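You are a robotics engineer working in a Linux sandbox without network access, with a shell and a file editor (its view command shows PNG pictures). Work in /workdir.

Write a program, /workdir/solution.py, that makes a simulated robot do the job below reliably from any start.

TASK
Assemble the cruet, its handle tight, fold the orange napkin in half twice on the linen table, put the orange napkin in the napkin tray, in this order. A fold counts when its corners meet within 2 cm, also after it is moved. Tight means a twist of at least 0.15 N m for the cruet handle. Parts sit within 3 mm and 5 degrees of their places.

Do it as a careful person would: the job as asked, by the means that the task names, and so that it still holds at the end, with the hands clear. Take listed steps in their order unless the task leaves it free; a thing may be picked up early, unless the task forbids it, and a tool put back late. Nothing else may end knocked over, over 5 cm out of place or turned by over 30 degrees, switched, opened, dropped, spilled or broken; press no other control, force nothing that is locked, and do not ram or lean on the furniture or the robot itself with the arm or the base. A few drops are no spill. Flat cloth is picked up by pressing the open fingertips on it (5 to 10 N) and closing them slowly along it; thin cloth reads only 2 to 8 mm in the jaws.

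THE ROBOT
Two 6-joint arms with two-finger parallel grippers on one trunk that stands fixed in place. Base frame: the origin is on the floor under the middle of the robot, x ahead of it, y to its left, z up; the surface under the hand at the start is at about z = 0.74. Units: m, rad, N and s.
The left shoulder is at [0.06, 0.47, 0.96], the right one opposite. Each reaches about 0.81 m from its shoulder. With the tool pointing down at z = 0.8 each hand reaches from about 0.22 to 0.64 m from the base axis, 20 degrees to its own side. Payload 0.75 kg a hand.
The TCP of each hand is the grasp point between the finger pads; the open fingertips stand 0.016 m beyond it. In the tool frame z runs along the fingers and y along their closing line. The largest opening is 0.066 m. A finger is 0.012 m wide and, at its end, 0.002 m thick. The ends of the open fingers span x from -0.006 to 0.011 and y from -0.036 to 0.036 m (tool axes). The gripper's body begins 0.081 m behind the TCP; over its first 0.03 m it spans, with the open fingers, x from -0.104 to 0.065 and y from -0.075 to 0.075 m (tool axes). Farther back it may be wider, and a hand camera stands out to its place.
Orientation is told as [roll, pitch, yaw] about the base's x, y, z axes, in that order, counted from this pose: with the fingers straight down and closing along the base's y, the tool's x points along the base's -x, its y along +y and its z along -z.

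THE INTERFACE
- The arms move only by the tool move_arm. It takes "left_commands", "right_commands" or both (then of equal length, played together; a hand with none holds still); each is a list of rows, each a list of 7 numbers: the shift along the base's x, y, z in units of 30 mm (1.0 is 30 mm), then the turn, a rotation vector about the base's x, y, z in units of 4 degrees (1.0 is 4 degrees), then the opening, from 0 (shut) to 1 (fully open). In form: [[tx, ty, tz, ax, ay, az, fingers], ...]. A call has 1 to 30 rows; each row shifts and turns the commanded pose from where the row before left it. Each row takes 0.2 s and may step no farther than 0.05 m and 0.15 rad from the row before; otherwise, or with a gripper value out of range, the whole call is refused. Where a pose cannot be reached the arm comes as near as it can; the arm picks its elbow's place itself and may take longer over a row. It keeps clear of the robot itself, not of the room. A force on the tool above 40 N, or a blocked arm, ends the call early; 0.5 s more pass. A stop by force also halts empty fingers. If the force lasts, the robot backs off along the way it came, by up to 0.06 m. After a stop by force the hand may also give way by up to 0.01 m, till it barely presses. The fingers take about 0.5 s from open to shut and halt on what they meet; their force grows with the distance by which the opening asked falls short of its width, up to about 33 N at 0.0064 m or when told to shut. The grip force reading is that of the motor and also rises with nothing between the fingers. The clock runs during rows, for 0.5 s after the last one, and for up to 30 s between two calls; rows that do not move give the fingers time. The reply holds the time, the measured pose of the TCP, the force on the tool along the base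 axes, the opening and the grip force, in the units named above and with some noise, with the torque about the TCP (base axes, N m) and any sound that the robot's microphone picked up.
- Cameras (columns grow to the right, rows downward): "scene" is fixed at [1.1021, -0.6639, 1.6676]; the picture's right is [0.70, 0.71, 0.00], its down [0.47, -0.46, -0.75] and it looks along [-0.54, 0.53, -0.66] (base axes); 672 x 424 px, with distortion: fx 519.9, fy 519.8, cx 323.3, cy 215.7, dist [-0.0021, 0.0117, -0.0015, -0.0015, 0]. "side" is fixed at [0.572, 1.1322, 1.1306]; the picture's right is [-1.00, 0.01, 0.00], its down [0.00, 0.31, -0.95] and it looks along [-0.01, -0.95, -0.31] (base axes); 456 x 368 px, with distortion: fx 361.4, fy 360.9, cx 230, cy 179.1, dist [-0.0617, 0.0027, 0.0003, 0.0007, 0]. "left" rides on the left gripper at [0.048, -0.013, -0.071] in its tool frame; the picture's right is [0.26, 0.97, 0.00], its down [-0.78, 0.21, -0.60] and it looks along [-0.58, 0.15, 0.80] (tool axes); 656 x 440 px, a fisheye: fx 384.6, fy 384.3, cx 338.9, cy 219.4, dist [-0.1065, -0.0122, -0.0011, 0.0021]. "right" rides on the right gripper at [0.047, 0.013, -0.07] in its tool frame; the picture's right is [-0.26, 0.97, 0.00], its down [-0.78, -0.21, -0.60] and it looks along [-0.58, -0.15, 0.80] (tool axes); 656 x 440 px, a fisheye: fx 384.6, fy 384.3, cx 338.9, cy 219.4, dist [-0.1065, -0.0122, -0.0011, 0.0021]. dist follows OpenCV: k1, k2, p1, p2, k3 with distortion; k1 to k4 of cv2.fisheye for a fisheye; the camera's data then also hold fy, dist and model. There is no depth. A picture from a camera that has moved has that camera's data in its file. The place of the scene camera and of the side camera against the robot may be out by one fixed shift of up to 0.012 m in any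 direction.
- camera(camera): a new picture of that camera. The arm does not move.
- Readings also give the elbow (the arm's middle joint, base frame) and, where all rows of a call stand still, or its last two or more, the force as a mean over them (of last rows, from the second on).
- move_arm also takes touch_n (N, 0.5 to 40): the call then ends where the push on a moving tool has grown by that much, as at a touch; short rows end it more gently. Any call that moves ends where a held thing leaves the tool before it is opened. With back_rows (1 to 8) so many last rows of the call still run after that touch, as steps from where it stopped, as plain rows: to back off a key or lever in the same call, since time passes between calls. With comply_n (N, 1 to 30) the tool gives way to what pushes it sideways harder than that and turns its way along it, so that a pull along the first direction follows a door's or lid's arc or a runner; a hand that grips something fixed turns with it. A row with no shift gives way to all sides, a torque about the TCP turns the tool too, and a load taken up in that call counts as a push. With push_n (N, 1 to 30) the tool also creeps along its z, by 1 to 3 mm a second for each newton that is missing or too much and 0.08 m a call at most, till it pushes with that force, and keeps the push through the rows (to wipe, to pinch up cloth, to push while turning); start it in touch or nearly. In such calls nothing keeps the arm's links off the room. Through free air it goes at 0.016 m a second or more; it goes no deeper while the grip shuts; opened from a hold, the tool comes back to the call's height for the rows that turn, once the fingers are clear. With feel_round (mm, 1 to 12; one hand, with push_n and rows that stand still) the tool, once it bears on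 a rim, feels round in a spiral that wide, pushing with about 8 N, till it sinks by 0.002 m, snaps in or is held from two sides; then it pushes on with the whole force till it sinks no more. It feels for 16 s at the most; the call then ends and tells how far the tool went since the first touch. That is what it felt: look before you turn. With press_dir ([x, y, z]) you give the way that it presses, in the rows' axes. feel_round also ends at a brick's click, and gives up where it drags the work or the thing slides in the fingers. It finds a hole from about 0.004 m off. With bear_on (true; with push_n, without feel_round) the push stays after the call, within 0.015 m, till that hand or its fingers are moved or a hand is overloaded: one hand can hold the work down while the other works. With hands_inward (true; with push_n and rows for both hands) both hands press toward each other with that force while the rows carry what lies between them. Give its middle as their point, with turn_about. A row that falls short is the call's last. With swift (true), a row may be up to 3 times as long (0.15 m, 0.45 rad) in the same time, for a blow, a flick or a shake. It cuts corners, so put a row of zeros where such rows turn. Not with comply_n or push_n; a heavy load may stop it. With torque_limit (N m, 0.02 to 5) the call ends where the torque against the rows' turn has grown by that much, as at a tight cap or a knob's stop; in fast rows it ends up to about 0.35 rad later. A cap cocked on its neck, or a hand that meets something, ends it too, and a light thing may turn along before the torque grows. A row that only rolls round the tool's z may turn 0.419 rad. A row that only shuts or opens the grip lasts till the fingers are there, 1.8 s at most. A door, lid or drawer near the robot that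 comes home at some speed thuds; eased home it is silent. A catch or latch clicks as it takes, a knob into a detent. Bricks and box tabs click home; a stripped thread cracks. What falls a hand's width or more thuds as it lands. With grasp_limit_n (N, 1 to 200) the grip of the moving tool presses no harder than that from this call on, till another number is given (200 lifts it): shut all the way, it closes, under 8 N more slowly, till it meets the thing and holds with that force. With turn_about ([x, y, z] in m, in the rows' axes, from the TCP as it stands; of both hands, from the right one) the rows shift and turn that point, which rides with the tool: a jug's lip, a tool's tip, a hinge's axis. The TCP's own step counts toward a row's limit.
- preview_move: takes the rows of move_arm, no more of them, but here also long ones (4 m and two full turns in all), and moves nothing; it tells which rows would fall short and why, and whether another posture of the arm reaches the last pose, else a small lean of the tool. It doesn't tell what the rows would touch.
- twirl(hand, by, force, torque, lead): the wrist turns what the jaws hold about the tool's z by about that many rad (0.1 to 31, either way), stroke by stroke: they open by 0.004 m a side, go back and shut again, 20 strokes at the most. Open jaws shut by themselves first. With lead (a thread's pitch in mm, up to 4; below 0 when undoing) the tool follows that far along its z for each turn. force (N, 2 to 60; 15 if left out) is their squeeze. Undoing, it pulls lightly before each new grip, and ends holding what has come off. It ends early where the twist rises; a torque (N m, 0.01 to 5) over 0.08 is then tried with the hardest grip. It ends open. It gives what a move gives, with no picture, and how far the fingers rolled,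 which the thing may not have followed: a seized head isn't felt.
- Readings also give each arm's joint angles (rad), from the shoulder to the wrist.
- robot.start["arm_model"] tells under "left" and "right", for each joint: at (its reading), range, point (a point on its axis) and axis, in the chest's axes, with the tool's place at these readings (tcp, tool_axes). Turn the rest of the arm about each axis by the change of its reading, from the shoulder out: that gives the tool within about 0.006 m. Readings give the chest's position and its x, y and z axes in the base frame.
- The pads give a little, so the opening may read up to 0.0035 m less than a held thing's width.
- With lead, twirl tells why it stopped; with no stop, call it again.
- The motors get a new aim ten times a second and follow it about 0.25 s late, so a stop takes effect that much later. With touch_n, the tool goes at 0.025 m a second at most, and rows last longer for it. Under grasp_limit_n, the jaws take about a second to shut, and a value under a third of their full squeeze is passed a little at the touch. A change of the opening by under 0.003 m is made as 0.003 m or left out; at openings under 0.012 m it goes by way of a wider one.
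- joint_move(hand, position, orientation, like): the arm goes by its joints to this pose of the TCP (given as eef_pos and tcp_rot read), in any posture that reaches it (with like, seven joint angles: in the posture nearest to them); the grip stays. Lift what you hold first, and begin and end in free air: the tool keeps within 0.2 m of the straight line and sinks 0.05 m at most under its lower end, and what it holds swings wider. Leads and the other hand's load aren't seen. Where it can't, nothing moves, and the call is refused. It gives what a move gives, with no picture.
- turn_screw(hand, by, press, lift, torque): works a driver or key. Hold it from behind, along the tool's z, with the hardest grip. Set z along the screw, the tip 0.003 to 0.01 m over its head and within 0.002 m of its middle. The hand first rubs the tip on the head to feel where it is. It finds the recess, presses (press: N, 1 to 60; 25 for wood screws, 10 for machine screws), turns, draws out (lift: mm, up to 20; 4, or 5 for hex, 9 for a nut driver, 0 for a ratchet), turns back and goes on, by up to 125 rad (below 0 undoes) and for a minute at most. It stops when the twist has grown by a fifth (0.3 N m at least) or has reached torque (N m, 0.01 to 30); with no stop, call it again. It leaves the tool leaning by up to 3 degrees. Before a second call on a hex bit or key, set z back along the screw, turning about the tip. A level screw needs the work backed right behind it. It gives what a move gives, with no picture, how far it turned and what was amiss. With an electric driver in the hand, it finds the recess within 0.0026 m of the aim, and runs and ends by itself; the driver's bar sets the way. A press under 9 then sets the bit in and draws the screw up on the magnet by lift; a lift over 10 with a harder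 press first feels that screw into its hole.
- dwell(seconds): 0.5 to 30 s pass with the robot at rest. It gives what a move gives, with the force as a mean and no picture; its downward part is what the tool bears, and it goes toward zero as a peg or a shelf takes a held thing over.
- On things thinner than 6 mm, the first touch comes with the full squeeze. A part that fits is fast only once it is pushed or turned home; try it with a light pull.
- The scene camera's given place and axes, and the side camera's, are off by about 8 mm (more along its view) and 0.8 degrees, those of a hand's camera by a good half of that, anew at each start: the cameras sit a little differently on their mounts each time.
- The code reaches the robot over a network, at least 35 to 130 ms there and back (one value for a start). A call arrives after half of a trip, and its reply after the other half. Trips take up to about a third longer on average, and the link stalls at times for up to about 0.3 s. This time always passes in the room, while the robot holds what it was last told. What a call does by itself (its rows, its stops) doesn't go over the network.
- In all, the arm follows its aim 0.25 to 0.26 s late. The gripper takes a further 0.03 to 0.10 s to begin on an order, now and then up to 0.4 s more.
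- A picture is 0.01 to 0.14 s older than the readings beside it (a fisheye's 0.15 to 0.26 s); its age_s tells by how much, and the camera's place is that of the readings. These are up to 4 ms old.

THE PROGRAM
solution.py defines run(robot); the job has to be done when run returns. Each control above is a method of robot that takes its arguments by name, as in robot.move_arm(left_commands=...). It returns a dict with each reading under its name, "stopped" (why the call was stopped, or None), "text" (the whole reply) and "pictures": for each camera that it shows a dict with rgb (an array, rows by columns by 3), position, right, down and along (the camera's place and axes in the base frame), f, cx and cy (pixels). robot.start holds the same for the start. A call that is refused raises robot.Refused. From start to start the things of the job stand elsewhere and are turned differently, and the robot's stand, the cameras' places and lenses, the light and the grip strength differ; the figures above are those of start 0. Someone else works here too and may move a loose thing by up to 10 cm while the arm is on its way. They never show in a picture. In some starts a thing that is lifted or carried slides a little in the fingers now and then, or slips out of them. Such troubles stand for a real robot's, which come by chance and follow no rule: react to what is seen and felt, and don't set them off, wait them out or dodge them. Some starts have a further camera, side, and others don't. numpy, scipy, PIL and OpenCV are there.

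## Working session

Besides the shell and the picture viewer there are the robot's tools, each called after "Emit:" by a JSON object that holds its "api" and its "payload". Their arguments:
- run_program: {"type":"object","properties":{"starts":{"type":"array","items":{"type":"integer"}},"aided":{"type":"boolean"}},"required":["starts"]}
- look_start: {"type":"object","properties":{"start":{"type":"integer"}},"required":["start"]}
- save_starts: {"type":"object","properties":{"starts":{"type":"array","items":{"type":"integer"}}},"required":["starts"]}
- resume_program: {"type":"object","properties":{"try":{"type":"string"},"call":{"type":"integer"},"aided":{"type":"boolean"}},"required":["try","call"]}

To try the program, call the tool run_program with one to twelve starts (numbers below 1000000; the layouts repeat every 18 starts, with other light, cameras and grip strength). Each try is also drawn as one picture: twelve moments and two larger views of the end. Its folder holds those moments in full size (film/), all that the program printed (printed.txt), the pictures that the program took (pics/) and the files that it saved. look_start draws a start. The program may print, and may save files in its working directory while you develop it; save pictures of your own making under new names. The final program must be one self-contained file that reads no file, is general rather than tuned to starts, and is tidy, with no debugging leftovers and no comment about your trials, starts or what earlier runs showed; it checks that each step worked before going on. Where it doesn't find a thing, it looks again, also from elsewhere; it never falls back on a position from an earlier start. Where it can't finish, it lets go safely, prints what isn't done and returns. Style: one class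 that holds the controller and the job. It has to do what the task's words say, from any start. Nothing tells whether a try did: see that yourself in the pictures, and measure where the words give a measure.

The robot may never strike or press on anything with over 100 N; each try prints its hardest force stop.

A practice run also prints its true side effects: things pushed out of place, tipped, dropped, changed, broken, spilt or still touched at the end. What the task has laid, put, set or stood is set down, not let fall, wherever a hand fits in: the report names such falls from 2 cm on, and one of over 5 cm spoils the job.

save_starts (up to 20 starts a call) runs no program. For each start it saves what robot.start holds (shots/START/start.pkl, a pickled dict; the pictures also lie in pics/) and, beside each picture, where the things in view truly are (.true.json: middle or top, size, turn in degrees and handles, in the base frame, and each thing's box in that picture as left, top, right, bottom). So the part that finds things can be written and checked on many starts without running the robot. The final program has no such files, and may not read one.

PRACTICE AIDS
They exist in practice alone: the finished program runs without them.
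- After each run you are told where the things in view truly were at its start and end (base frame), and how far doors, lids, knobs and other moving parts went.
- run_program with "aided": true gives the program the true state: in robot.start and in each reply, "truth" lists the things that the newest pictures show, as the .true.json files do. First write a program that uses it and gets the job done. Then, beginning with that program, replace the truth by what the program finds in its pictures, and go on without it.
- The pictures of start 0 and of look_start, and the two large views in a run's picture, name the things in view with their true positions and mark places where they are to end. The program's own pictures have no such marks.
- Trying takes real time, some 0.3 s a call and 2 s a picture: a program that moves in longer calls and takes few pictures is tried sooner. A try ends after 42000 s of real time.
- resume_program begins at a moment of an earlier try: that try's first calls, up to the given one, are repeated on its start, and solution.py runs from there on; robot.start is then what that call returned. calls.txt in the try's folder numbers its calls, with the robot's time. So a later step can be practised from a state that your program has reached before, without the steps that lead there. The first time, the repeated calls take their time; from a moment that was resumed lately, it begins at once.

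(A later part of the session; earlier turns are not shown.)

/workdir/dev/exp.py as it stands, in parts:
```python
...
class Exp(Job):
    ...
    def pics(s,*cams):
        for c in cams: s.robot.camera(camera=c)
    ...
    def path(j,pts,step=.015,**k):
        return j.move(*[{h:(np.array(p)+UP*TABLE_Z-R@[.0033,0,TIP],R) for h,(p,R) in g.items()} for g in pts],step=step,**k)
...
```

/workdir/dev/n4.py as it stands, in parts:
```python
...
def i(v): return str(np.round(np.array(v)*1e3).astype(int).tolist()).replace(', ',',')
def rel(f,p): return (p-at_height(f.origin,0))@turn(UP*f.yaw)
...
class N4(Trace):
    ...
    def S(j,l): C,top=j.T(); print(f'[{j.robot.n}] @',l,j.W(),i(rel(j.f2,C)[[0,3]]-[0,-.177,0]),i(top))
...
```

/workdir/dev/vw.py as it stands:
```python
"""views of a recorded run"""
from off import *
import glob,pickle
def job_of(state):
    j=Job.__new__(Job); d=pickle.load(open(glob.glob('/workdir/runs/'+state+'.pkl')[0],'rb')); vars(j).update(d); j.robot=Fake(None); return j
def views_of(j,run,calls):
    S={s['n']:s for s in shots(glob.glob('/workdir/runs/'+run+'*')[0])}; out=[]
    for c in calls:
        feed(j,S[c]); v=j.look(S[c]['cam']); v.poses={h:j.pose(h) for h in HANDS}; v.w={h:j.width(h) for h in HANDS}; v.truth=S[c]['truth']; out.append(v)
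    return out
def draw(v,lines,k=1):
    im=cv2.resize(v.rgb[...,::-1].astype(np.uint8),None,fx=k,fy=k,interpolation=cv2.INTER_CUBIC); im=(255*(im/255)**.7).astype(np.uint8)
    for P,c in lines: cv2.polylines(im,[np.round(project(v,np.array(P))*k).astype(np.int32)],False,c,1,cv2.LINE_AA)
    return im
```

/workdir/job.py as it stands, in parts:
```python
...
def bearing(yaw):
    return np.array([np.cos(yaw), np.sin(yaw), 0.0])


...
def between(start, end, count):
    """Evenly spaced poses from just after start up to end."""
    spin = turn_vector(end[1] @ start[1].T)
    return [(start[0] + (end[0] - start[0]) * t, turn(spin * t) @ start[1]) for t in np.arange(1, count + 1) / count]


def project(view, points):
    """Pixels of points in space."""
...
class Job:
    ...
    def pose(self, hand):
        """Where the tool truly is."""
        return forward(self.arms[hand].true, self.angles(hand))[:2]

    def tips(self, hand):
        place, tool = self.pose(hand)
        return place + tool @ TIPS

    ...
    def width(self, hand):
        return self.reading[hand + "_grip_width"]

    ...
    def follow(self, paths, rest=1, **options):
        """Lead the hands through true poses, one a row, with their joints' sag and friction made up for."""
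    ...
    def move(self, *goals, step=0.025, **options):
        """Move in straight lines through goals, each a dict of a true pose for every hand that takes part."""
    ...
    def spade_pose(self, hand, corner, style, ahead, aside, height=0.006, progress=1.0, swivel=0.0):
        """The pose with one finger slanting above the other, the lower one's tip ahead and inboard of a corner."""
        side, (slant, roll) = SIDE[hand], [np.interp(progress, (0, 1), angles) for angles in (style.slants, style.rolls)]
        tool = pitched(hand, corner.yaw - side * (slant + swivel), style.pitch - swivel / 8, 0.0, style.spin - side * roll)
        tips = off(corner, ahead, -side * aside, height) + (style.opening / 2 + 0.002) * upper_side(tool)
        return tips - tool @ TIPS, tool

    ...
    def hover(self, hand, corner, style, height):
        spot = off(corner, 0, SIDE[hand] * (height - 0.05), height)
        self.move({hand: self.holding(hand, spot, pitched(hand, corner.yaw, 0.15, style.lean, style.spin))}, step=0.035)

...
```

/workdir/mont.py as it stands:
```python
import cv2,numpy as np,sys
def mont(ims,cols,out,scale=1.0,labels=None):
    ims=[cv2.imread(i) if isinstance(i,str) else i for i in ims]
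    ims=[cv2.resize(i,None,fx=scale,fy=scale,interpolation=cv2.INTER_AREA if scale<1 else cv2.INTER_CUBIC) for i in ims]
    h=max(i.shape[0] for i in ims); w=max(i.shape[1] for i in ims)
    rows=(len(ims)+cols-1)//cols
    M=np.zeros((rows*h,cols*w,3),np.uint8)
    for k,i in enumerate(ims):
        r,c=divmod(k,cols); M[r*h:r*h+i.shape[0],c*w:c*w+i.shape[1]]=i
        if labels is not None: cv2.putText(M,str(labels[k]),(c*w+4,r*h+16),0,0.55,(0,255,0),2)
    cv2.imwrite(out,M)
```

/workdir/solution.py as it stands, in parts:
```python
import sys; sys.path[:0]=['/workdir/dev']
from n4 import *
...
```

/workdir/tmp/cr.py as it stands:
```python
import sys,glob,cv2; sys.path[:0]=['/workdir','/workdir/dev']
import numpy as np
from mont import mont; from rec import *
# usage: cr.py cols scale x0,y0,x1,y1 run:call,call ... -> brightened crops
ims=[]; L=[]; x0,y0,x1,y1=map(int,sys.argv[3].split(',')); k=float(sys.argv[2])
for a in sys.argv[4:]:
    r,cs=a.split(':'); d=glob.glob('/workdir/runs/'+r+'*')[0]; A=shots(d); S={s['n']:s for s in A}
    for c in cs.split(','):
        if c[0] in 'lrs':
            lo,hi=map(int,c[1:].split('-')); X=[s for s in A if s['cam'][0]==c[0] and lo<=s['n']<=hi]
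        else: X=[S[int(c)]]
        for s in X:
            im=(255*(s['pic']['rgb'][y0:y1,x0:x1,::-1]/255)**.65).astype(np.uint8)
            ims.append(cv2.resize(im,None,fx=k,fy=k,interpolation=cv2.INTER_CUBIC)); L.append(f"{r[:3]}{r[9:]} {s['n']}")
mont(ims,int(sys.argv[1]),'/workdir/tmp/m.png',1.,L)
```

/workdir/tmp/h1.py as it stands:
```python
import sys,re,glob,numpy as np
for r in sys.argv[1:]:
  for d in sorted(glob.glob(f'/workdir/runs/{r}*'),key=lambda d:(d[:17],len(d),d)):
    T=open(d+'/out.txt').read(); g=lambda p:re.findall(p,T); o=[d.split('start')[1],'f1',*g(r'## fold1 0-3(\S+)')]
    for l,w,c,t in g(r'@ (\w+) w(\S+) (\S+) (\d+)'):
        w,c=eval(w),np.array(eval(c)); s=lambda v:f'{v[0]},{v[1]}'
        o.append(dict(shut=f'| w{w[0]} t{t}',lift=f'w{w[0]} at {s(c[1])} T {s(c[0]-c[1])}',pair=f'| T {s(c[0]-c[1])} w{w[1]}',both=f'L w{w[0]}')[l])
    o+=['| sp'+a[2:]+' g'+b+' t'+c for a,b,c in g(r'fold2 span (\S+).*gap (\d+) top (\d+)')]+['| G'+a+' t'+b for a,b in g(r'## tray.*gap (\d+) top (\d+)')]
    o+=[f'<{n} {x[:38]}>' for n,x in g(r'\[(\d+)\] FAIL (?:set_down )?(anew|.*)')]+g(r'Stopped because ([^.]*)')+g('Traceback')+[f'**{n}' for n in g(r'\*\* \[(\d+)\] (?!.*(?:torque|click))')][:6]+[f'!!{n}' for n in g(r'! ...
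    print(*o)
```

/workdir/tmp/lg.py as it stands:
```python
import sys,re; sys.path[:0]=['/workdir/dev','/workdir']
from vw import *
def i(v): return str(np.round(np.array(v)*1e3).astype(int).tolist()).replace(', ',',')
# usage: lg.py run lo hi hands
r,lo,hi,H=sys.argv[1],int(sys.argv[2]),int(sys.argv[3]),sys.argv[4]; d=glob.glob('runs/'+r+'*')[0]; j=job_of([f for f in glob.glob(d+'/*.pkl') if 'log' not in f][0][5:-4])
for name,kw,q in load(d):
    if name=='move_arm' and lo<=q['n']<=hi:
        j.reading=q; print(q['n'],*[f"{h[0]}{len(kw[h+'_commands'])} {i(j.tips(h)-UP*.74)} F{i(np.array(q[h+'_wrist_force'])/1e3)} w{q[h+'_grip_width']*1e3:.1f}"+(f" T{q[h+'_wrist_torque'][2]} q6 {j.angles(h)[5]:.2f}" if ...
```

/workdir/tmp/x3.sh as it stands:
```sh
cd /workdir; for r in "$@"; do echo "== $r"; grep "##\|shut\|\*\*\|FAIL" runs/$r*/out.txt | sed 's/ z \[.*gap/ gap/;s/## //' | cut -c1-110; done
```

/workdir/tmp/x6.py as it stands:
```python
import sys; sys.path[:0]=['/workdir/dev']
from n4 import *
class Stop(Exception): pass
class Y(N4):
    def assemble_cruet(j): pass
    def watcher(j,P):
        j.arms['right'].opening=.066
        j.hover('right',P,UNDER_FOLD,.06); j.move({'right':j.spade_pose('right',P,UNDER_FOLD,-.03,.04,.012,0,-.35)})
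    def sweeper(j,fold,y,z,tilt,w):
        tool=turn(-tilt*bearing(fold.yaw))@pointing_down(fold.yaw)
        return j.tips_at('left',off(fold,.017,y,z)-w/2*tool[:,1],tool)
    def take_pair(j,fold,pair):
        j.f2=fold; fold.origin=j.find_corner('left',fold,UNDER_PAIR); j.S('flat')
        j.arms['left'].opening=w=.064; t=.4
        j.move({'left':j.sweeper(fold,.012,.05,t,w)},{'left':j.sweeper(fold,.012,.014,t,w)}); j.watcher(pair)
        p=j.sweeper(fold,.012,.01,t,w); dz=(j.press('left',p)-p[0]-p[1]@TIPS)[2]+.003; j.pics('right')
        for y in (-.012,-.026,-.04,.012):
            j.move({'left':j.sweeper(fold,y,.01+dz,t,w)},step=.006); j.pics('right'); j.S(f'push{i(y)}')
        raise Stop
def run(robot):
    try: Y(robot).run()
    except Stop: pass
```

```bash
cd /workdir; grep -h -E "@|\*\*" runs/212_*/out.txt | cut -c1-80; rm -f tmp/m.png; A=""; for s in 80 81 85 88; do n=$(grep "@ flat" runs/212_start$s/out.txt | sed 's/\[\([0-9]*\)\].*/\1/'); A="$A 212_start$s:r$n-999"; done; python3 tmp/cr.py 5 .5 0,0,656,440 $A
```

```text
[125] @ flat w[657,404] [[6,0,1],[7,2,1]] 5
[135] @ push-12 w[660,660] [[6,0,1],[7,2,1]] 5
[138] @ push-26 w[660,660] [[6,0,1],[7,2,1]] 13
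[141] @ push-40 w[658,660] [[6,0,1],[7,2,1]] 25
[144] @ push12 w[652,660] [[6,0,1],[7,2,1]] 16
[128] @ flat w[660,405] [[0,-4,2],[-2,1,1]] 11
[137] @ push-12 w[660,660] [[0,-4,2],[-2,1,1]] 11
[140] @ push-26 w[660,660] [[0,-5,2],[0,0,1]] 17
[143] @ push-40 w[660,660] [[0,-5,2],[0,0,1]] 27
[146] @ push12 w[660,660] [[0,-5,2],[0,0,1]] 16
[125] @ flat w[655,398] [[2,3,3],[1,5,1]] 7
[135] @ push-12 w[659,659] [[2,3,3],[1,5,1]] 7
[138] @ push-26 w[659,659] [[2,3,3],[1,5,1]] 7
[141] @ push-40 w[655,659] [[2,3,3],[1,5,1]] 27
[144] @ push12 w[651,659] [[2,3,3],[1,5,1]] 16
[126] @ flat w[655,403] [[0,3,1],[-1,5,1]] 7
[136] @ push-12 w[658,660] [[0,3,1],[-1,5,1]] 7
[139] @ push-26 w[655,660] [[0,3,1],[-1,5,1]] 16
[142] @ push-40 w[655,660] [[0,3,1],[-1,5,1]] 27
[145] @ push12 w[655,660] [[0,3,1],[-1,5,1]] 16
```

View /workdir/tmp/m.png

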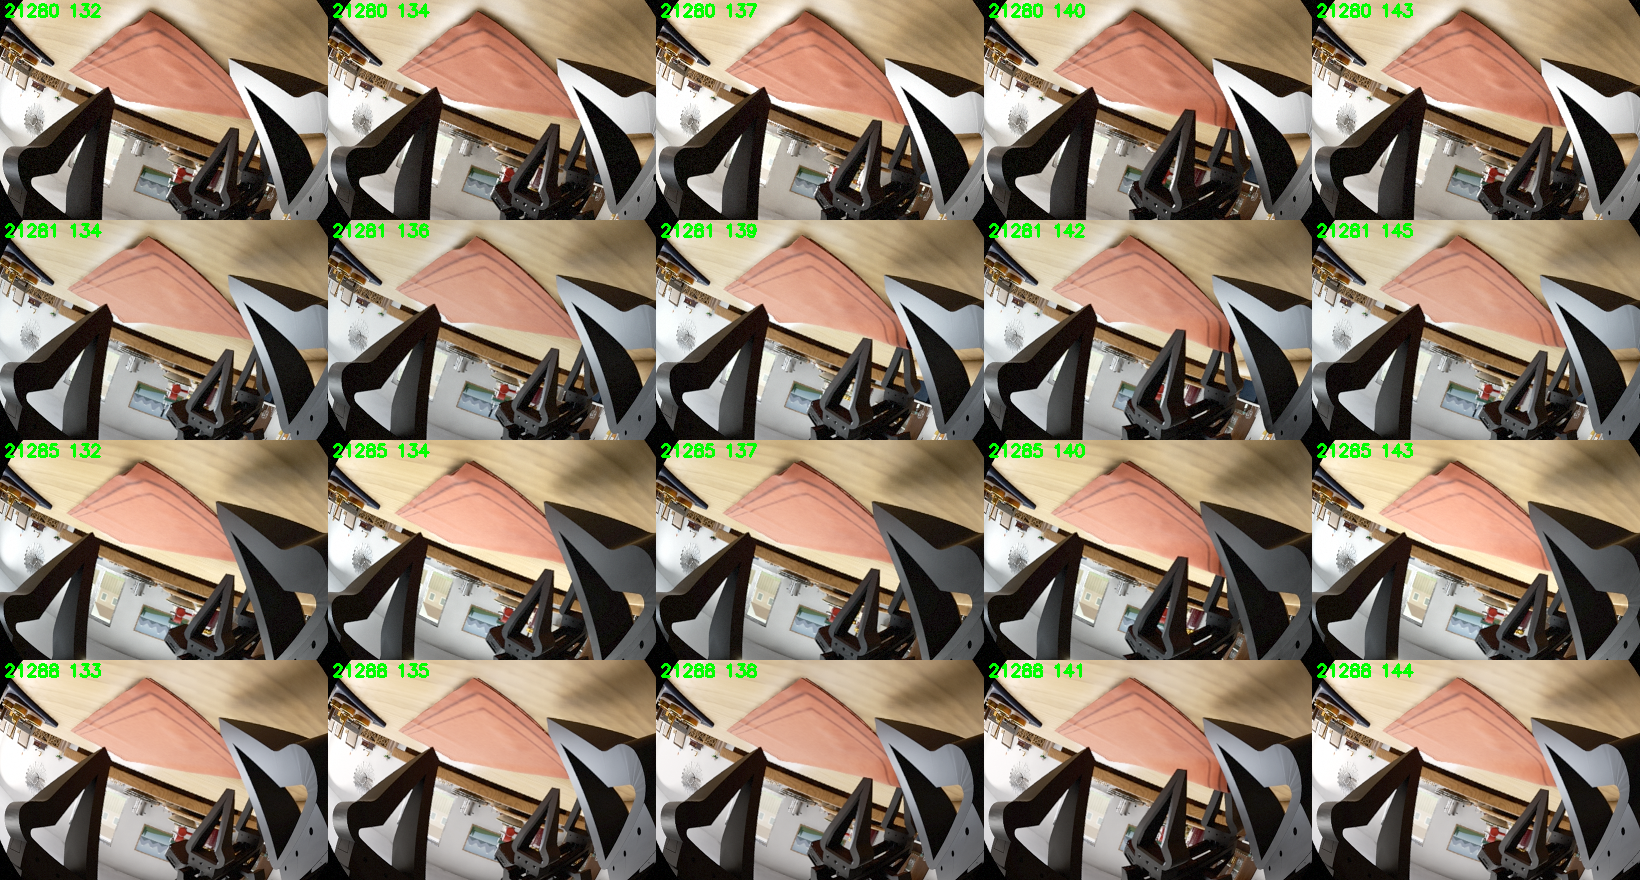

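```bash
cd /workdir; rm -f tmp/m.png; python3 tmp/cr.py 4 2.4 350,160,520,330 212_start80:140 212_start81:142 212_start85:140 212_start88:141; cp tmp/m.png tmp/m1.png; ls runs/166_start28/pics runs/182_start30/pics | grep png | tr '\n' ' '
```

```text
352_scene.png 356_scene.png 357_left.png 358_right.png 360_left.png 367_left.png 369_left.png 371_left.png 374_left.png 382_left.png 384_left.png 386_left.png 389_left.png 399_left.png 401_left.png 403_left.png 406_left.png 406_scene.png 410_scene.png 411_left.png 412_right.png 413_scene.png 415_left.png 417_scene.png 418_left.png 424_scene.png 425_left.png 426_right.png 427_scene.png 429_left.png 430_scene.png 432_right.png 435_right.png 437_right.png 440_scene.png 441_left.png 442_right.png 443_scene.png 445_scene.png 450_right.png 452_left.png 455_left.png 457_scene.png 464_left.png 465_right.png 
```

View /workdir/tmp/m1.png

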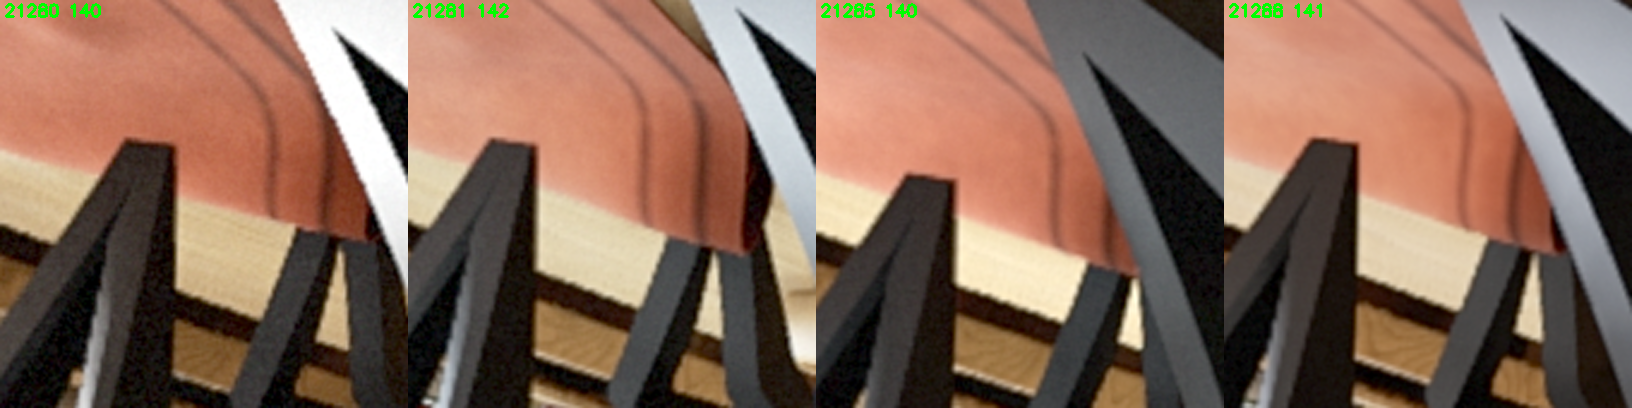

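```bash
cd /workdir && ls runs/212_start80/film | tr '\n' ' '; rm -f tmp/m.png; python3 tmp/cr.py 4 1.1 150,0,530,240 166_start28:367,369,371,374,382,384,386,389
```

```text
00_0s.png 01_16s.png 02_38s.png 03_50s.png 04_68s.png 05_89s.png 06_112s.png 07_134s.png 08_149s.png 09_160s.png 10_184s.png 11_192s.png Traceback (most recent call last):
  File "/workdir/tmp/cr.py", line 11, in <module>
    else: X=[S[int(c)]]
             ~^^^^^^^^
KeyError: 367
```

View /workdir/tmp/m.png

```text
The path /workdir/tmp/m.png does not exist. Please provide a valid path.
```

```bash
cd /workdir && for s in 80 85; do python3 tmp/lg.py 212_start$s 126 143 l | tr '\n' ';'; echo; done; python3 - <<'E'
import cv2,glob,numpy as np
ims=[]
for d in sorted(glob.glob('/workdir/runs/212_*')):
    f=sorted(glob.glob(d+'/pics/*scene.png'))[-1]; im=cv2.imread(f); h=cv2.cvtColor(cv2.GaussianBlur(im,(0,0),1.5),cv2.COLOR_BGR2HSV)
    m=((h[...,0]<12)&(h[...,0]>1)&(h[...,1]>125)&(h[...,2]>110)).astype(np.uint8); n,l,st,_=cv2.connectedComponentsWithStats(cv2.morphologyEx(m,cv2.MORPH_OPEN,np.ones((5,5))))
    x,y,w,hh=st[1+st[1:,4].argmax(),:4]; ims.append(cv2.resize(cv2.getRectSubPix(im,(int(w*1.1),int(w*1.1)),(float(x+w/2),float(y+hh/2))),(400,400),interpolation=cv2.INTER_CUBIC))
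cv2.imwrite('/workdir/tmp/m.png',np.hstack(ims))
E
```

```text
126 l17 [424,113,26] F[3,-1,4] w65.7 ;127 ;128 ;129 l6 [425,114,23] F[-10,8,4] w65.7 ;130 l5 [425,112,14] F[-10,9,6] w65.7 ;131 l2 [426,112,14] F[-10,10,9] w65.6 ;133 l6 [420,103,14] F[-6,10,7] w66.0 ;136 l6 [414,95,14] F[-5,12,6] w66.0 ;139 l7 [398,75,14] F[-9,10,4] w65.8 ;142 l9 [420,111,14] F[-6,2,3] w65.2 ;
126 l17 [424,111,25] F[2,0,3] w65.5 ;127 ;128 ;129 l6 [425,109,23] F[-10,6,4] w65.5 ;130 l5 [425,109,13] F[-11,8,8] w65.1 ;131 l2 [425,109,13] F[-10,7,11] w65.1 ;133 l5 [417,97,13] F[10,-4,1] w65.9 ;136 l5 [418,96,13] F[0,9,9] w65.9 ;139 l8 [397,71,13] F[-9,10,4] w65.5 ;142 l10 [422,109,13] F[-1,-2,0] w65.1 ;
```

View /workdir/tmp/m.png

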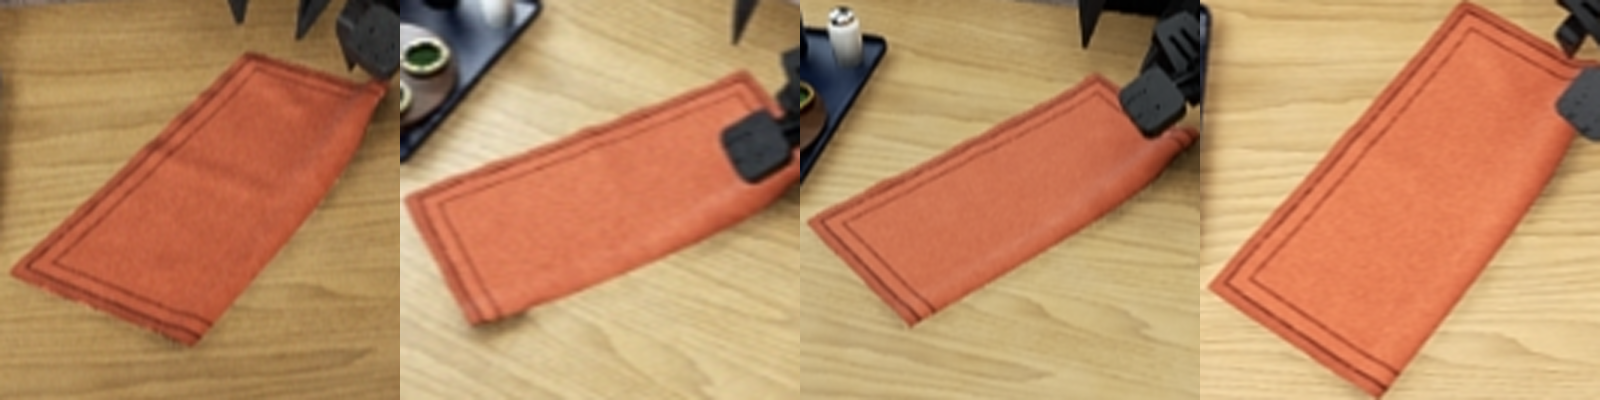

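```bash
cd /workdir
cat > tmp/x7.py <<'E'
import sys; sys.path[:0]=['/workdir/dev']
from n4 import *
class Stop(Exception): pass
class Y(N4):
    def assemble_cruet(j): pass
    def watcher(j):
        P=Record(origin=off(j.f2,0,-.177),yaw=j.f2.yaw); j.arms['right'].opening=.066
        j.hover('right',P,UNDER_FOLD,.06); j.move({'right':j.spade_pose('right',P,UNDER_FOLD,-.05,.1,.006,0,.1)})
    def shut(j,hand,poses,openings):
        if len(poses)<9: return super().shut(hand,poses,openings)
        j.watcher(); j.taken[hand]=poses[-1]; j.S('flat')
        for o in (.05,.038,.030,.024,.018,.012,.006,0):
            t=8-o/.008; k=min(int(t),7); p=between(poses[k],poses[k+1],8)[max(int(round((t-k)*8))-1,0)]
            j.follow({hand:[p]},rest=0 if o else 5,openings=[o])
            if o<.04: j.pics('right'); t=j.pose(hand)[1]; w=j.width(hand); print(j.robot.n,'%%',j.W(),'pin',i(10*rel(j.f2,j.tips(hand)-t[:,1]*w/2-UP*.74))[1:],'tilt',i(-t[2,1]))
    def take_fold(j,fold,pair):
        j.S('pair'); raise Stop
    def set_down(j):
        if j.stage: print('FAIL',sys.exc_info()[1]); raise Stop
        super().set_down()
def run(robot):
    try: Y(robot).run()
    except Stop: pass
E
cp tmp/x7.py solution.py
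cat > tmp/sm.py <<'E'
"""slow-motion montage: rectified onto the plane of the strip's end. usage: sm.py runs"""
import sys; sys.path[:0]=['/workdir/dev','/workdir']
from vw import *
import re,job
rows=[]
for r in sys.argv[1:]:
  for d in sorted(glob.glob(f'/workdir/runs/{r}*')):
    T=open(d+'/out.txt').read(); N=[int(n) for n in re.findall(r'(\d+) %%',T)]; ims=[]
    if not N: continue
    j=job_of(d[14:]+'/fold1'); V=views_of(j,d[14:],N)
    c=np.array(eval(re.findall(r'found (\S+) size \S+ yaw (\S+)',T)[-1][0]))[0]/1e3; yaw=float(re.findall(r'found \S+ size \S+ yaw (\S+)',T)[-1]); f=Record(origin=np.array([*c,CLOTH_Z]),yaw=yaw)
    Y,Z=np.meshgrid(np.linspace(.008,-.056,230),np.linspace(.03,-.006,130)); P=f.origin+Y[...,None]*bearing(yaw+np.pi/2)+Z[...,None]*UP
    for v,n in zip(V,N):
        px=project(v,P.reshape(-1,3)).reshape(*Y.shape,2).astype(np.float32)
        im=cv2.remap(cv2.imread(glob.glob(d+'/pics/*_right.png')[0]) if 0 else np.ascontiguousarray(v.rgb[...,::-1]).astype(np.float32),px[...,0],px[...,1],cv2.INTER_CUBIC)
        im=(255*np.clip(im/im.max(),0,1)**.55).astype(np.uint8); ims.append(im)
    cv2.putText(ims[0],d[-2:],(2,14),0,.5,(0,255,0)); rows.append(np.hstack(ims))
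W=max(r.shape[1] for r in rows); cv2.imwrite('/workdir/tmp/m.png',np.vstack([np.pad(r,((0,2),(0,W-r.shape[1]),(0,0))) for r in rows]))
E
grep -n "^def project" -A3 src/*.py; grep -n "def look" -A14 src/*.py | cut -c1-170 | head -30
```

```text
src/20_geom.py:131:def project(view, points):
src/20_geom.py-132-    """Pixels of points in space."""
src/20_geom.py-133-    x, y, z = np.moveaxis((np.asarray(points) - view.place) @ view.axes, -1, 0)
src/20_geom.py-134-    k = view.dist
src/30_control.py:195:    def look(self, camera):
src/30_control.py-196-        """A new picture with its camera's true pose and a mask of the pixels that show the room."""
src/30_control.py-197-        picture = self.robot.camera(camera=camera)["pictures"][camera]
src/30_control.py-198-        rgb = np.asarray(picture["rgb"], np.float32)
src/30_control.py-199-        view = Record(camera=camera, rgb=rgb, image=cv2.GaussianBlur(255 * (rgb / 255) ** 0.75, (0, 0), 0.7),
src/30_control.py-200-                      focal=np.array([picture["f"], picture.get("fy", picture["f"])]),
src/30_control.py-201-                      centre=np.array([picture["cx"], picture["cy"]]), dist=np.array(picture.get("dist", [0.0] * 5)),
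src/30_control.py-202-                      fisheye=picture.get("model") == "fisheye",
src/30_control.py-203-                      given=(np.array(picture["position"]), self.camera_axes(picture)))
src/30_control.py-204-        free = np.zeros(rgb.shape[:2], np.float32)
src/30_control.py-205-        free[1:-1, 1:-1] = 1
src/30_control.py-206-        if camera in HANDS:
src/30_control.py-207-            view.angles = self.angles(camera)
src/30_control.py-208-            view.place, view.axes = self.arms[camera].mount
src/30_control.py-209-            for side in (-1, 1):
```

Emit:
{"api": "run_program", "payload": {"starts": [77,80,81,82,85,88], "aided": true}}

```text
start 77: the program ran to its end; ended at 200 s after 165 calls; force stops 0; side effects: dinner napkin is still touched; picture: runs/213_start77/film.png
truly, at the start (base frame, m): salt pot middle [0.355, -0.272, 0.775], turned -90.0 degrees; pepper pot middle [0.355, -0.342, 0.775], turned -90.0 degrees; oregano pot middle [0.433, -0.45, 0.775], turned -90.0 degrees; mustard pot middle [0.352, -0.418, 0.775], turned -90.0 degrees; cruet column middle [0.5, -0.45, 0.771], turned -90.0 degrees; cruet handle middle [0.55, -0.42, 0.764], turned -90.0 degrees; orange napkin middle [0.481, -0.031, 0.741], its own corners [[0.296, 0.14, 0.741], [0.313, -0.215, 0.741], [0.664, -0.198, 0.741], [0.648, 0.149, 0.741]], 98% lying open; linen table top [0.545, -0.02, 0.74], turned -90.0 degrees; napkin tray top [0.445, 0.32, 0.745], turned -90.0 degrees; cruet tray middle [0.445, -0.36, 0.746], turned -90.0 degrees; cruet stand middle [0.489, -0.324, 0.783], turned -90.0 degrees; napkin tray middle [0.445, 0.32, 0.755], turned -90.0 degrees
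truly, at the end (base frame, m): salt pot middle [0.355, -0.272, 0.775], turned -90.0 degrees; pepper pot middle [0.355, -0.342, 0.775], turned -90.0 degrees; oregano pot middle [0.433, -0.45, 0.775], turned -90.0 degrees; mustard pot middle [0.352, -0.418, 0.775], turned -90.0 degrees; cruet column middle [0.5, -0.45, 0.771], turned -90.0 degrees; cruet handle middle [0.55, -0.42, 0.764], turned -90.0 degrees; orange napkin middle [0.502, -0.044, 0.75], its own corners [[0.322, -0.004, 0.777], [0.591, -0.213, 0.741], [0.6, -0.214, 0.741], [0.328, -0.009, 0.772]], 47% lying open; linen table top [0.545, -0.02, 0.74], turned -90.0 degrees; napkin tray top [0.445, 0.32, 0.745], turned -90.0 degrees; napkin tray middle [0.445, 0.32, 0.755], turned -90.0 degrees; cruet stand middle [0.489, -0.324, 0.783], turned -90.0 degrees; cruet tray middle [0.445, -0.36, 0.746], turned -90.0 degrees

start 80: the program ran to its end; ended at 212 s after 164 calls; force stops 0; side effects: dinner napkin is still touched; picture: runs/213_start80/film.png
truly, at the start (base frame, m): salt pot middle [0.355, -0.272, 0.775], turned -90.0 degrees; pepper pot middle [0.355, -0.342, 0.775], turned -90.0 degrees; oregano pot middle [0.433, -0.45, 0.775], turned -90.0 degrees; mustard pot middle [0.352, -0.418, 0.775], turned -90.0 degrees; cruet column middle [0.5, -0.45, 0.771], turned -90.0 degrees; cruet handle middle [0.55, -0.42, 0.764], turned -90.0 degrees; orange napkin middle [0.472, -0.046, 0.741], its own corners [[0.296, 0.134, 0.741], [0.296, -0.222, 0.741], [0.647, -0.221, 0.741], [0.647, 0.125, 0.741]], 97% lying open; linen table top [0.545, -0.02, 0.74], turned -90.0 degrees; napkin tray top [0.445, 0.32, 0.745], turned -90.0 degrees; cruet tray middle [0.445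, -0.36, 0.746], turned -90.0 degrees; cruet stand middle [0.489, -0.324, 0.783], turned -90.0 degrees; napkin tray middle [0.445, 0.32, 0.755], turned -90.0 degrees
truly, at the end (base frame, m): salt pot middle [0.355, -0.272, 0.775], turned -90.0 degrees; pepper pot middle [0.355, -0.342, 0.775], turned -90.0 degrees; oregano pot middle [0.433, -0.45, 0.775], turned -90.0 degrees; mustard pot middle [0.352, -0.418, 0.775], turned -90.0 degrees; cruet column middle [0.5, -0.45, 0.771], turned -90.0 degrees; cruet handle middle [0.55, -0.42, 0.764], turned -90.0 degrees; orange napkin middle [0.494, -0.043, 0.747], its own corners [[0.311, 0.003, 0.767], [0.587, -0.211, 0.741], [0.595, -0.212, 0.741], [0.318, -0.023, 0.77]], 47% lying open; linen table top [0.545, -0.02, 0.74], turned -90.0 degrees; napkin tray top [0.445, 0.32, 0.745], turned -90.0 degrees; napkin tray middle [0.445, 0.32, 0.755], turned -90.0 degrees; cruet stand middle [0.489, -0.324, 0.783], turned -90.0 degrees; cruet tray middle [0.445, -0.36, 0.746], turned -90.0 degrees

start 81: the program ran to its end; ended at 204 s after 170 calls; force stops 0; side effects: dinner napkin is still touched; picture: runs/213_start81/film.png
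truly, at the start (base frame, m): salt pot middle [0.355, -0.272, 0.775], turned -90.0 degrees; pepper pot middle [0.355, -0.342, 0.775], turned -90.0 degrees; oregano pot middle [0.433, -0.45, 0.775], turned -90.0 degrees; mustard pot middle [0.352, -0.418, 0.775], turned -90.0 degrees; cruet column middle [0.5, -0.45, 0.771], turned -90.0 degrees; cruet handle middle [0.55, -0.42, 0.764], turned -90.0 degrees; orange napkin middle [0.502, -0.036, 0.741], its own corners [[0.314, 0.132, 0.741], [0.338, -0.223, 0.741], [0.688, -0.2, 0.741], [0.666, 0.146, 0.741]], 97% lying open; linen table top [0.545, -0.02, 0.74], turned -90.0 degrees; napkin tray top [0.445, 0.32, 0.745], turned -90.0 degrees; cruet stand middle [0.489, -0.324, 0.783], turned -90.0 degrees; cruet tray middle [0.445, -0.36, 0.746], turned -90.0 degrees; napkin tray middle [0.445, 0.32, 0.755], turned -90.0 degrees
truly, at the end (base frame, m): salt pot middle [0.355, -0.272, 0.775], turned -90.0 degrees; pepper pot middle [0.355, -0.342, 0.775], turned -90.0 degrees; oregano pot middle [0.433, -0.45, 0.775], turned -90.0 degrees; mustard pot middle [0.352, -0.418, 0.775], turned -90.0 degrees; cruet column middle [0.5, -0.45, 0.771], turned -90.0 degrees; cruet handle middle [0.55, -0.42, 0.764], turned -90.0 degrees; orange napkin middle [0.5, -0.041, 0.748], its own corners [[0.319, -0.001, 0.775], [0.592, -0.21, 0.741], [0.6, -0.209, 0.741], [0.326, -0.006, 0.771]], 47% lying open; linen table top [0.545, -0.02, 0.74], turned -90.0 degrees; napkin tray top [0.445, 0.32, 0.745], turned -90.0 degrees; napkin tray middle [0.445, 0.32, 0.755], turned -90.0 degrees; cruet stand middle [0.489, -0.324, 0.783], turned -90.0 degrees; cruet tray middle [0.445, -0.36, 0.746], turned -90.0 degrees

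start 82: the program ran to its end; ended at 199 s after 160 calls; force stops 0; side effects: dinner napkin is still touched; picture: runs/213_start82/film.png
truly, at the start (base frame, m): salt pot middle [0.355, -0.272, 0.775], turned -90.0 degrees; pepper pot middle [0.355, -0.342, 0.775], turned -90.0 degrees; oregano pot middle [0.433, -0.45, 0.775], turned -90.0 degrees; mustard pot middle [0.352, -0.418, 0.775], turned -90.0 degrees; cruet column middle [0.5, -0.45, 0.771], turned -90.0 degrees; cruet handle middle [0.55, -0.42, 0.764], turned -90.0 degrees; orange napkin middle [0.39, -0.033, 0.741], its own corners [[0.222, 0.154, 0.741], [0.206, -0.201, 0.741], [0.557, -0.216, 0.741], [0.573, 0.13, 0.741]], 98% lying open; linen table top [0.545, -0.02, 0.74], turned -90.0 degrees; napkin tray top [0.445, 0.32, 0.745], turned -90.0 degrees; cruet tray middle [0.445, -0.36, 0.746], turned -90.0 degrees; cruet stand middle [0.489, -0.324, 0.783], turned -90.0 degrees; napkin tray middle [0.445, 0.32, 0.755], turned -90.0 degrees
truly, at the end (base frame, m): salt pot middle [0.355, -0.272, 0.775], turned -90.0 degrees; pepper pot middle [0.355, -0.342, 0.775], turned -90.0 degrees; oregano pot middle [0.433, -0.45, 0.775], turned -90.0 degrees; mustard pot middle [0.352, -0.418, 0.775], turned -90.0 degrees; cruet column middle [0.5, -0.45, 0.771], turned -90.0 degrees; cruet handle middle [0.55, -0.42, 0.764], turned -90.0 degrees; orange napkin middle [0.502, -0.047, 0.75], its own corners [[0.324, 0.002, 0.771], [0.589, -0.219, 0.741], [0.594, -0.22, 0.741], [0.326, 0.001, 0.769]], 47% lying open; linen table top [0.545, -0.02, 0.74], turned -90.0 degrees; napkin tray top [0.445, 0.32, 0.745], turned -90.0 degrees; napkin tray middle [0.445,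 0.32, 0.755], turned -90.0 degrees; cruet stand middle [0.489, -0.324, 0.783], turned -90.0 degrees; cruet tray middle [0.445, -0.36, 0.746], turned -90.0 degrees

start 85: the program ran to its end; ended at 207 s after 167 calls; force stops 0; side effects: dinner napkin is still touched; picture: runs/213_start85/film.png
truly, at the start (base frame, m): salt pot middle [0.355, -0.272, 0.775], turned -90.0 degrees; pepper pot middle [0.355, -0.342, 0.775], turned -90.0 degrees; oregano pot middle [0.433, -0.45, 0.775], turned -90.0 degrees; mustard pot middle [0.352, -0.418, 0.775], turned -90.0 degrees; cruet column middle [0.5, -0.45, 0.771], turned -90.0 degrees; cruet handle middle [0.55, -0.42, 0.764], turned -90.0 degrees; orange napkin middle [0.399, -0.019, 0.741], its own corners [[0.197, 0.132, 0.741], [0.252, -0.22, 0.741], [0.599, -0.165, 0.741], [0.546, 0.177, 0.741]], 98% lying open; linen table top [0.545, -0.02, 0.74], turned -90.0 degrees; napkin tray top [0.445, 0.32, 0.745], turned -90.0 degrees; cruet tray middle [0.445, -0.36, 0.746], turned -90.0 degrees; cruet stand middle [0.489, -0.324, 0.783], turned -90.0 degrees; napkin tray middle [0.445, 0.32, 0.755], turned -90.0 degrees
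truly, at the end (base frame, m): salt pot middle [0.355, -0.272, 0.775], turned -90.0 degrees; pepper pot middle [0.355, -0.342, 0.775], turned -90.0 degrees; oregano pot middle [0.433, -0.45, 0.775], turned -90.0 degrees; mustard pot middle [0.352, -0.418, 0.775], turned -90.0 degrees; cruet column middle [0.5, -0.45, 0.771], turned -90.0 degrees; cruet handle middle [0.55, -0.42, 0.764], turned -90.0 degrees; orange napkin middle [0.505, -0.045, 0.752], its own corners [[0.336, -0.02, 0.775], [0.594, -0.216, 0.741], [0.596, -0.215, 0.741], [0.338, -0.017, 0.769]], 46% lying open; linen table top [0.545, -0.02, 0.74], turned -90.0 degrees; napkin tray top [0.445, 0.32, 0.745], turned -90.0 degrees; napkin tray middle [0.445, 0.32, 0.755], turned -90.0 degrees; cruet stand middle [0.489, -0.324, 0.783], turned -90.0 degrees; cruet tray middle [0.445, -0.36, 0.746], turned -90.0 degrees

start 88: the program ran to its end; ended at 215 s after 166 calls; force stops 0; side effects: dinner napkin is still touched; picture: runs/213_start88/film.png
truly, at the start (base frame, m): salt pot middle [0.355, -0.272, 0.775], turned -90.0 degrees; pepper pot middle [0.355, -0.342, 0.775], turned -90.0 degrees; oregano pot middle [0.433, -0.45, 0.775], turned -90.0 degrees; mustard pot middle [0.352, -0.418, 0.775], turned -90.0 degrees; cruet column middle [0.5, -0.45, 0.771], turned -90.0 degrees; cruet handle middle [0.55, -0.42, 0.764], turned -90.0 degrees; orange napkin middle [0.471, -0.002, 0.741], its own corners [[0.286, 0.169, 0.741], [0.304, -0.187, 0.741], [0.654, -0.168, 0.741], [0.638, 0.178, 0.741]], 97% lying open; linen table top [0.545, -0.02, 0.74], turned -90.0 degrees; napkin tray top [0.445, 0.32, 0.745], turned -90.0 degrees; cruet tray middle [0.445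, -0.36, 0.746], turned -90.0 degrees; cruet stand middle [0.489, -0.324, 0.783], turned -90.0 degrees
truly, at the end (base frame, m): salt pot middle [0.355, -0.272, 0.775], turned -90.0 degrees; pepper pot middle [0.355, -0.342, 0.775], turned -90.0 degrees; oregano pot middle [0.433, -0.45, 0.775], turned -90.0 degrees; mustard pot middle [0.352, -0.418, 0.775], turned -90.0 degrees; cruet column middle [0.5, -0.45, 0.771], turned -90.0 degrees; cruet handle middle [0.55, -0.42, 0.764], turned -90.0 degrees; orange napkin middle [0.502, -0.041, 0.749], its own corners [[0.32, 0.013, 0.765], [0.589, -0.209, 0.741], [0.599, -0.211, 0.741], [0.327, -0.002, 0.769]], 47% lying open; linen table top [0.545, -0.02, 0.74], turned -90.0 degrees; napkin tray top [0.445, 0.32, 0.745], turned -90.0 degrees; napkin tray middle [0.445, 0.32, 0.755], turned -90.0 degrees; cruet stand middle [0.489, -0.324, 0.783], turned -90.0 degrees; cruet tray middle [0.445, -0.36, 0.746], turned -90.0 degrees
```

```bash
cd /workdir; python3 tmp/h1.py 213 | cut -c1-110; rm -f tmp/m.png; python3 tmp/sm.py 213
```

```text
Traceback (most recent call last):
  File "/workdir/tmp/h1.py", line 7, in <module>
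    o.append(dict(shut=f'| w{w[0]} t{t}',lift=f'w{w[0]} at {s(c[1])} T {s(c[0]-c[1])}',pair=f'| T {s(c[0]-c[1])} w{w[1]}',both=f'L w{w[0]}')[l])
             ~~~~~~~~~~~~~~~~~~~~~~~~~~~~~~~~~~~~~~~~~~~~~~~~~~~~~~~~~~~~~~~~~~~~~~~~~~~~~~~~~~~~~~~~~~~~~~~~~~~~~~~~~~~~~~~~~~~~~~~~~~~~~~~^^^
KeyError: 'flat'
```

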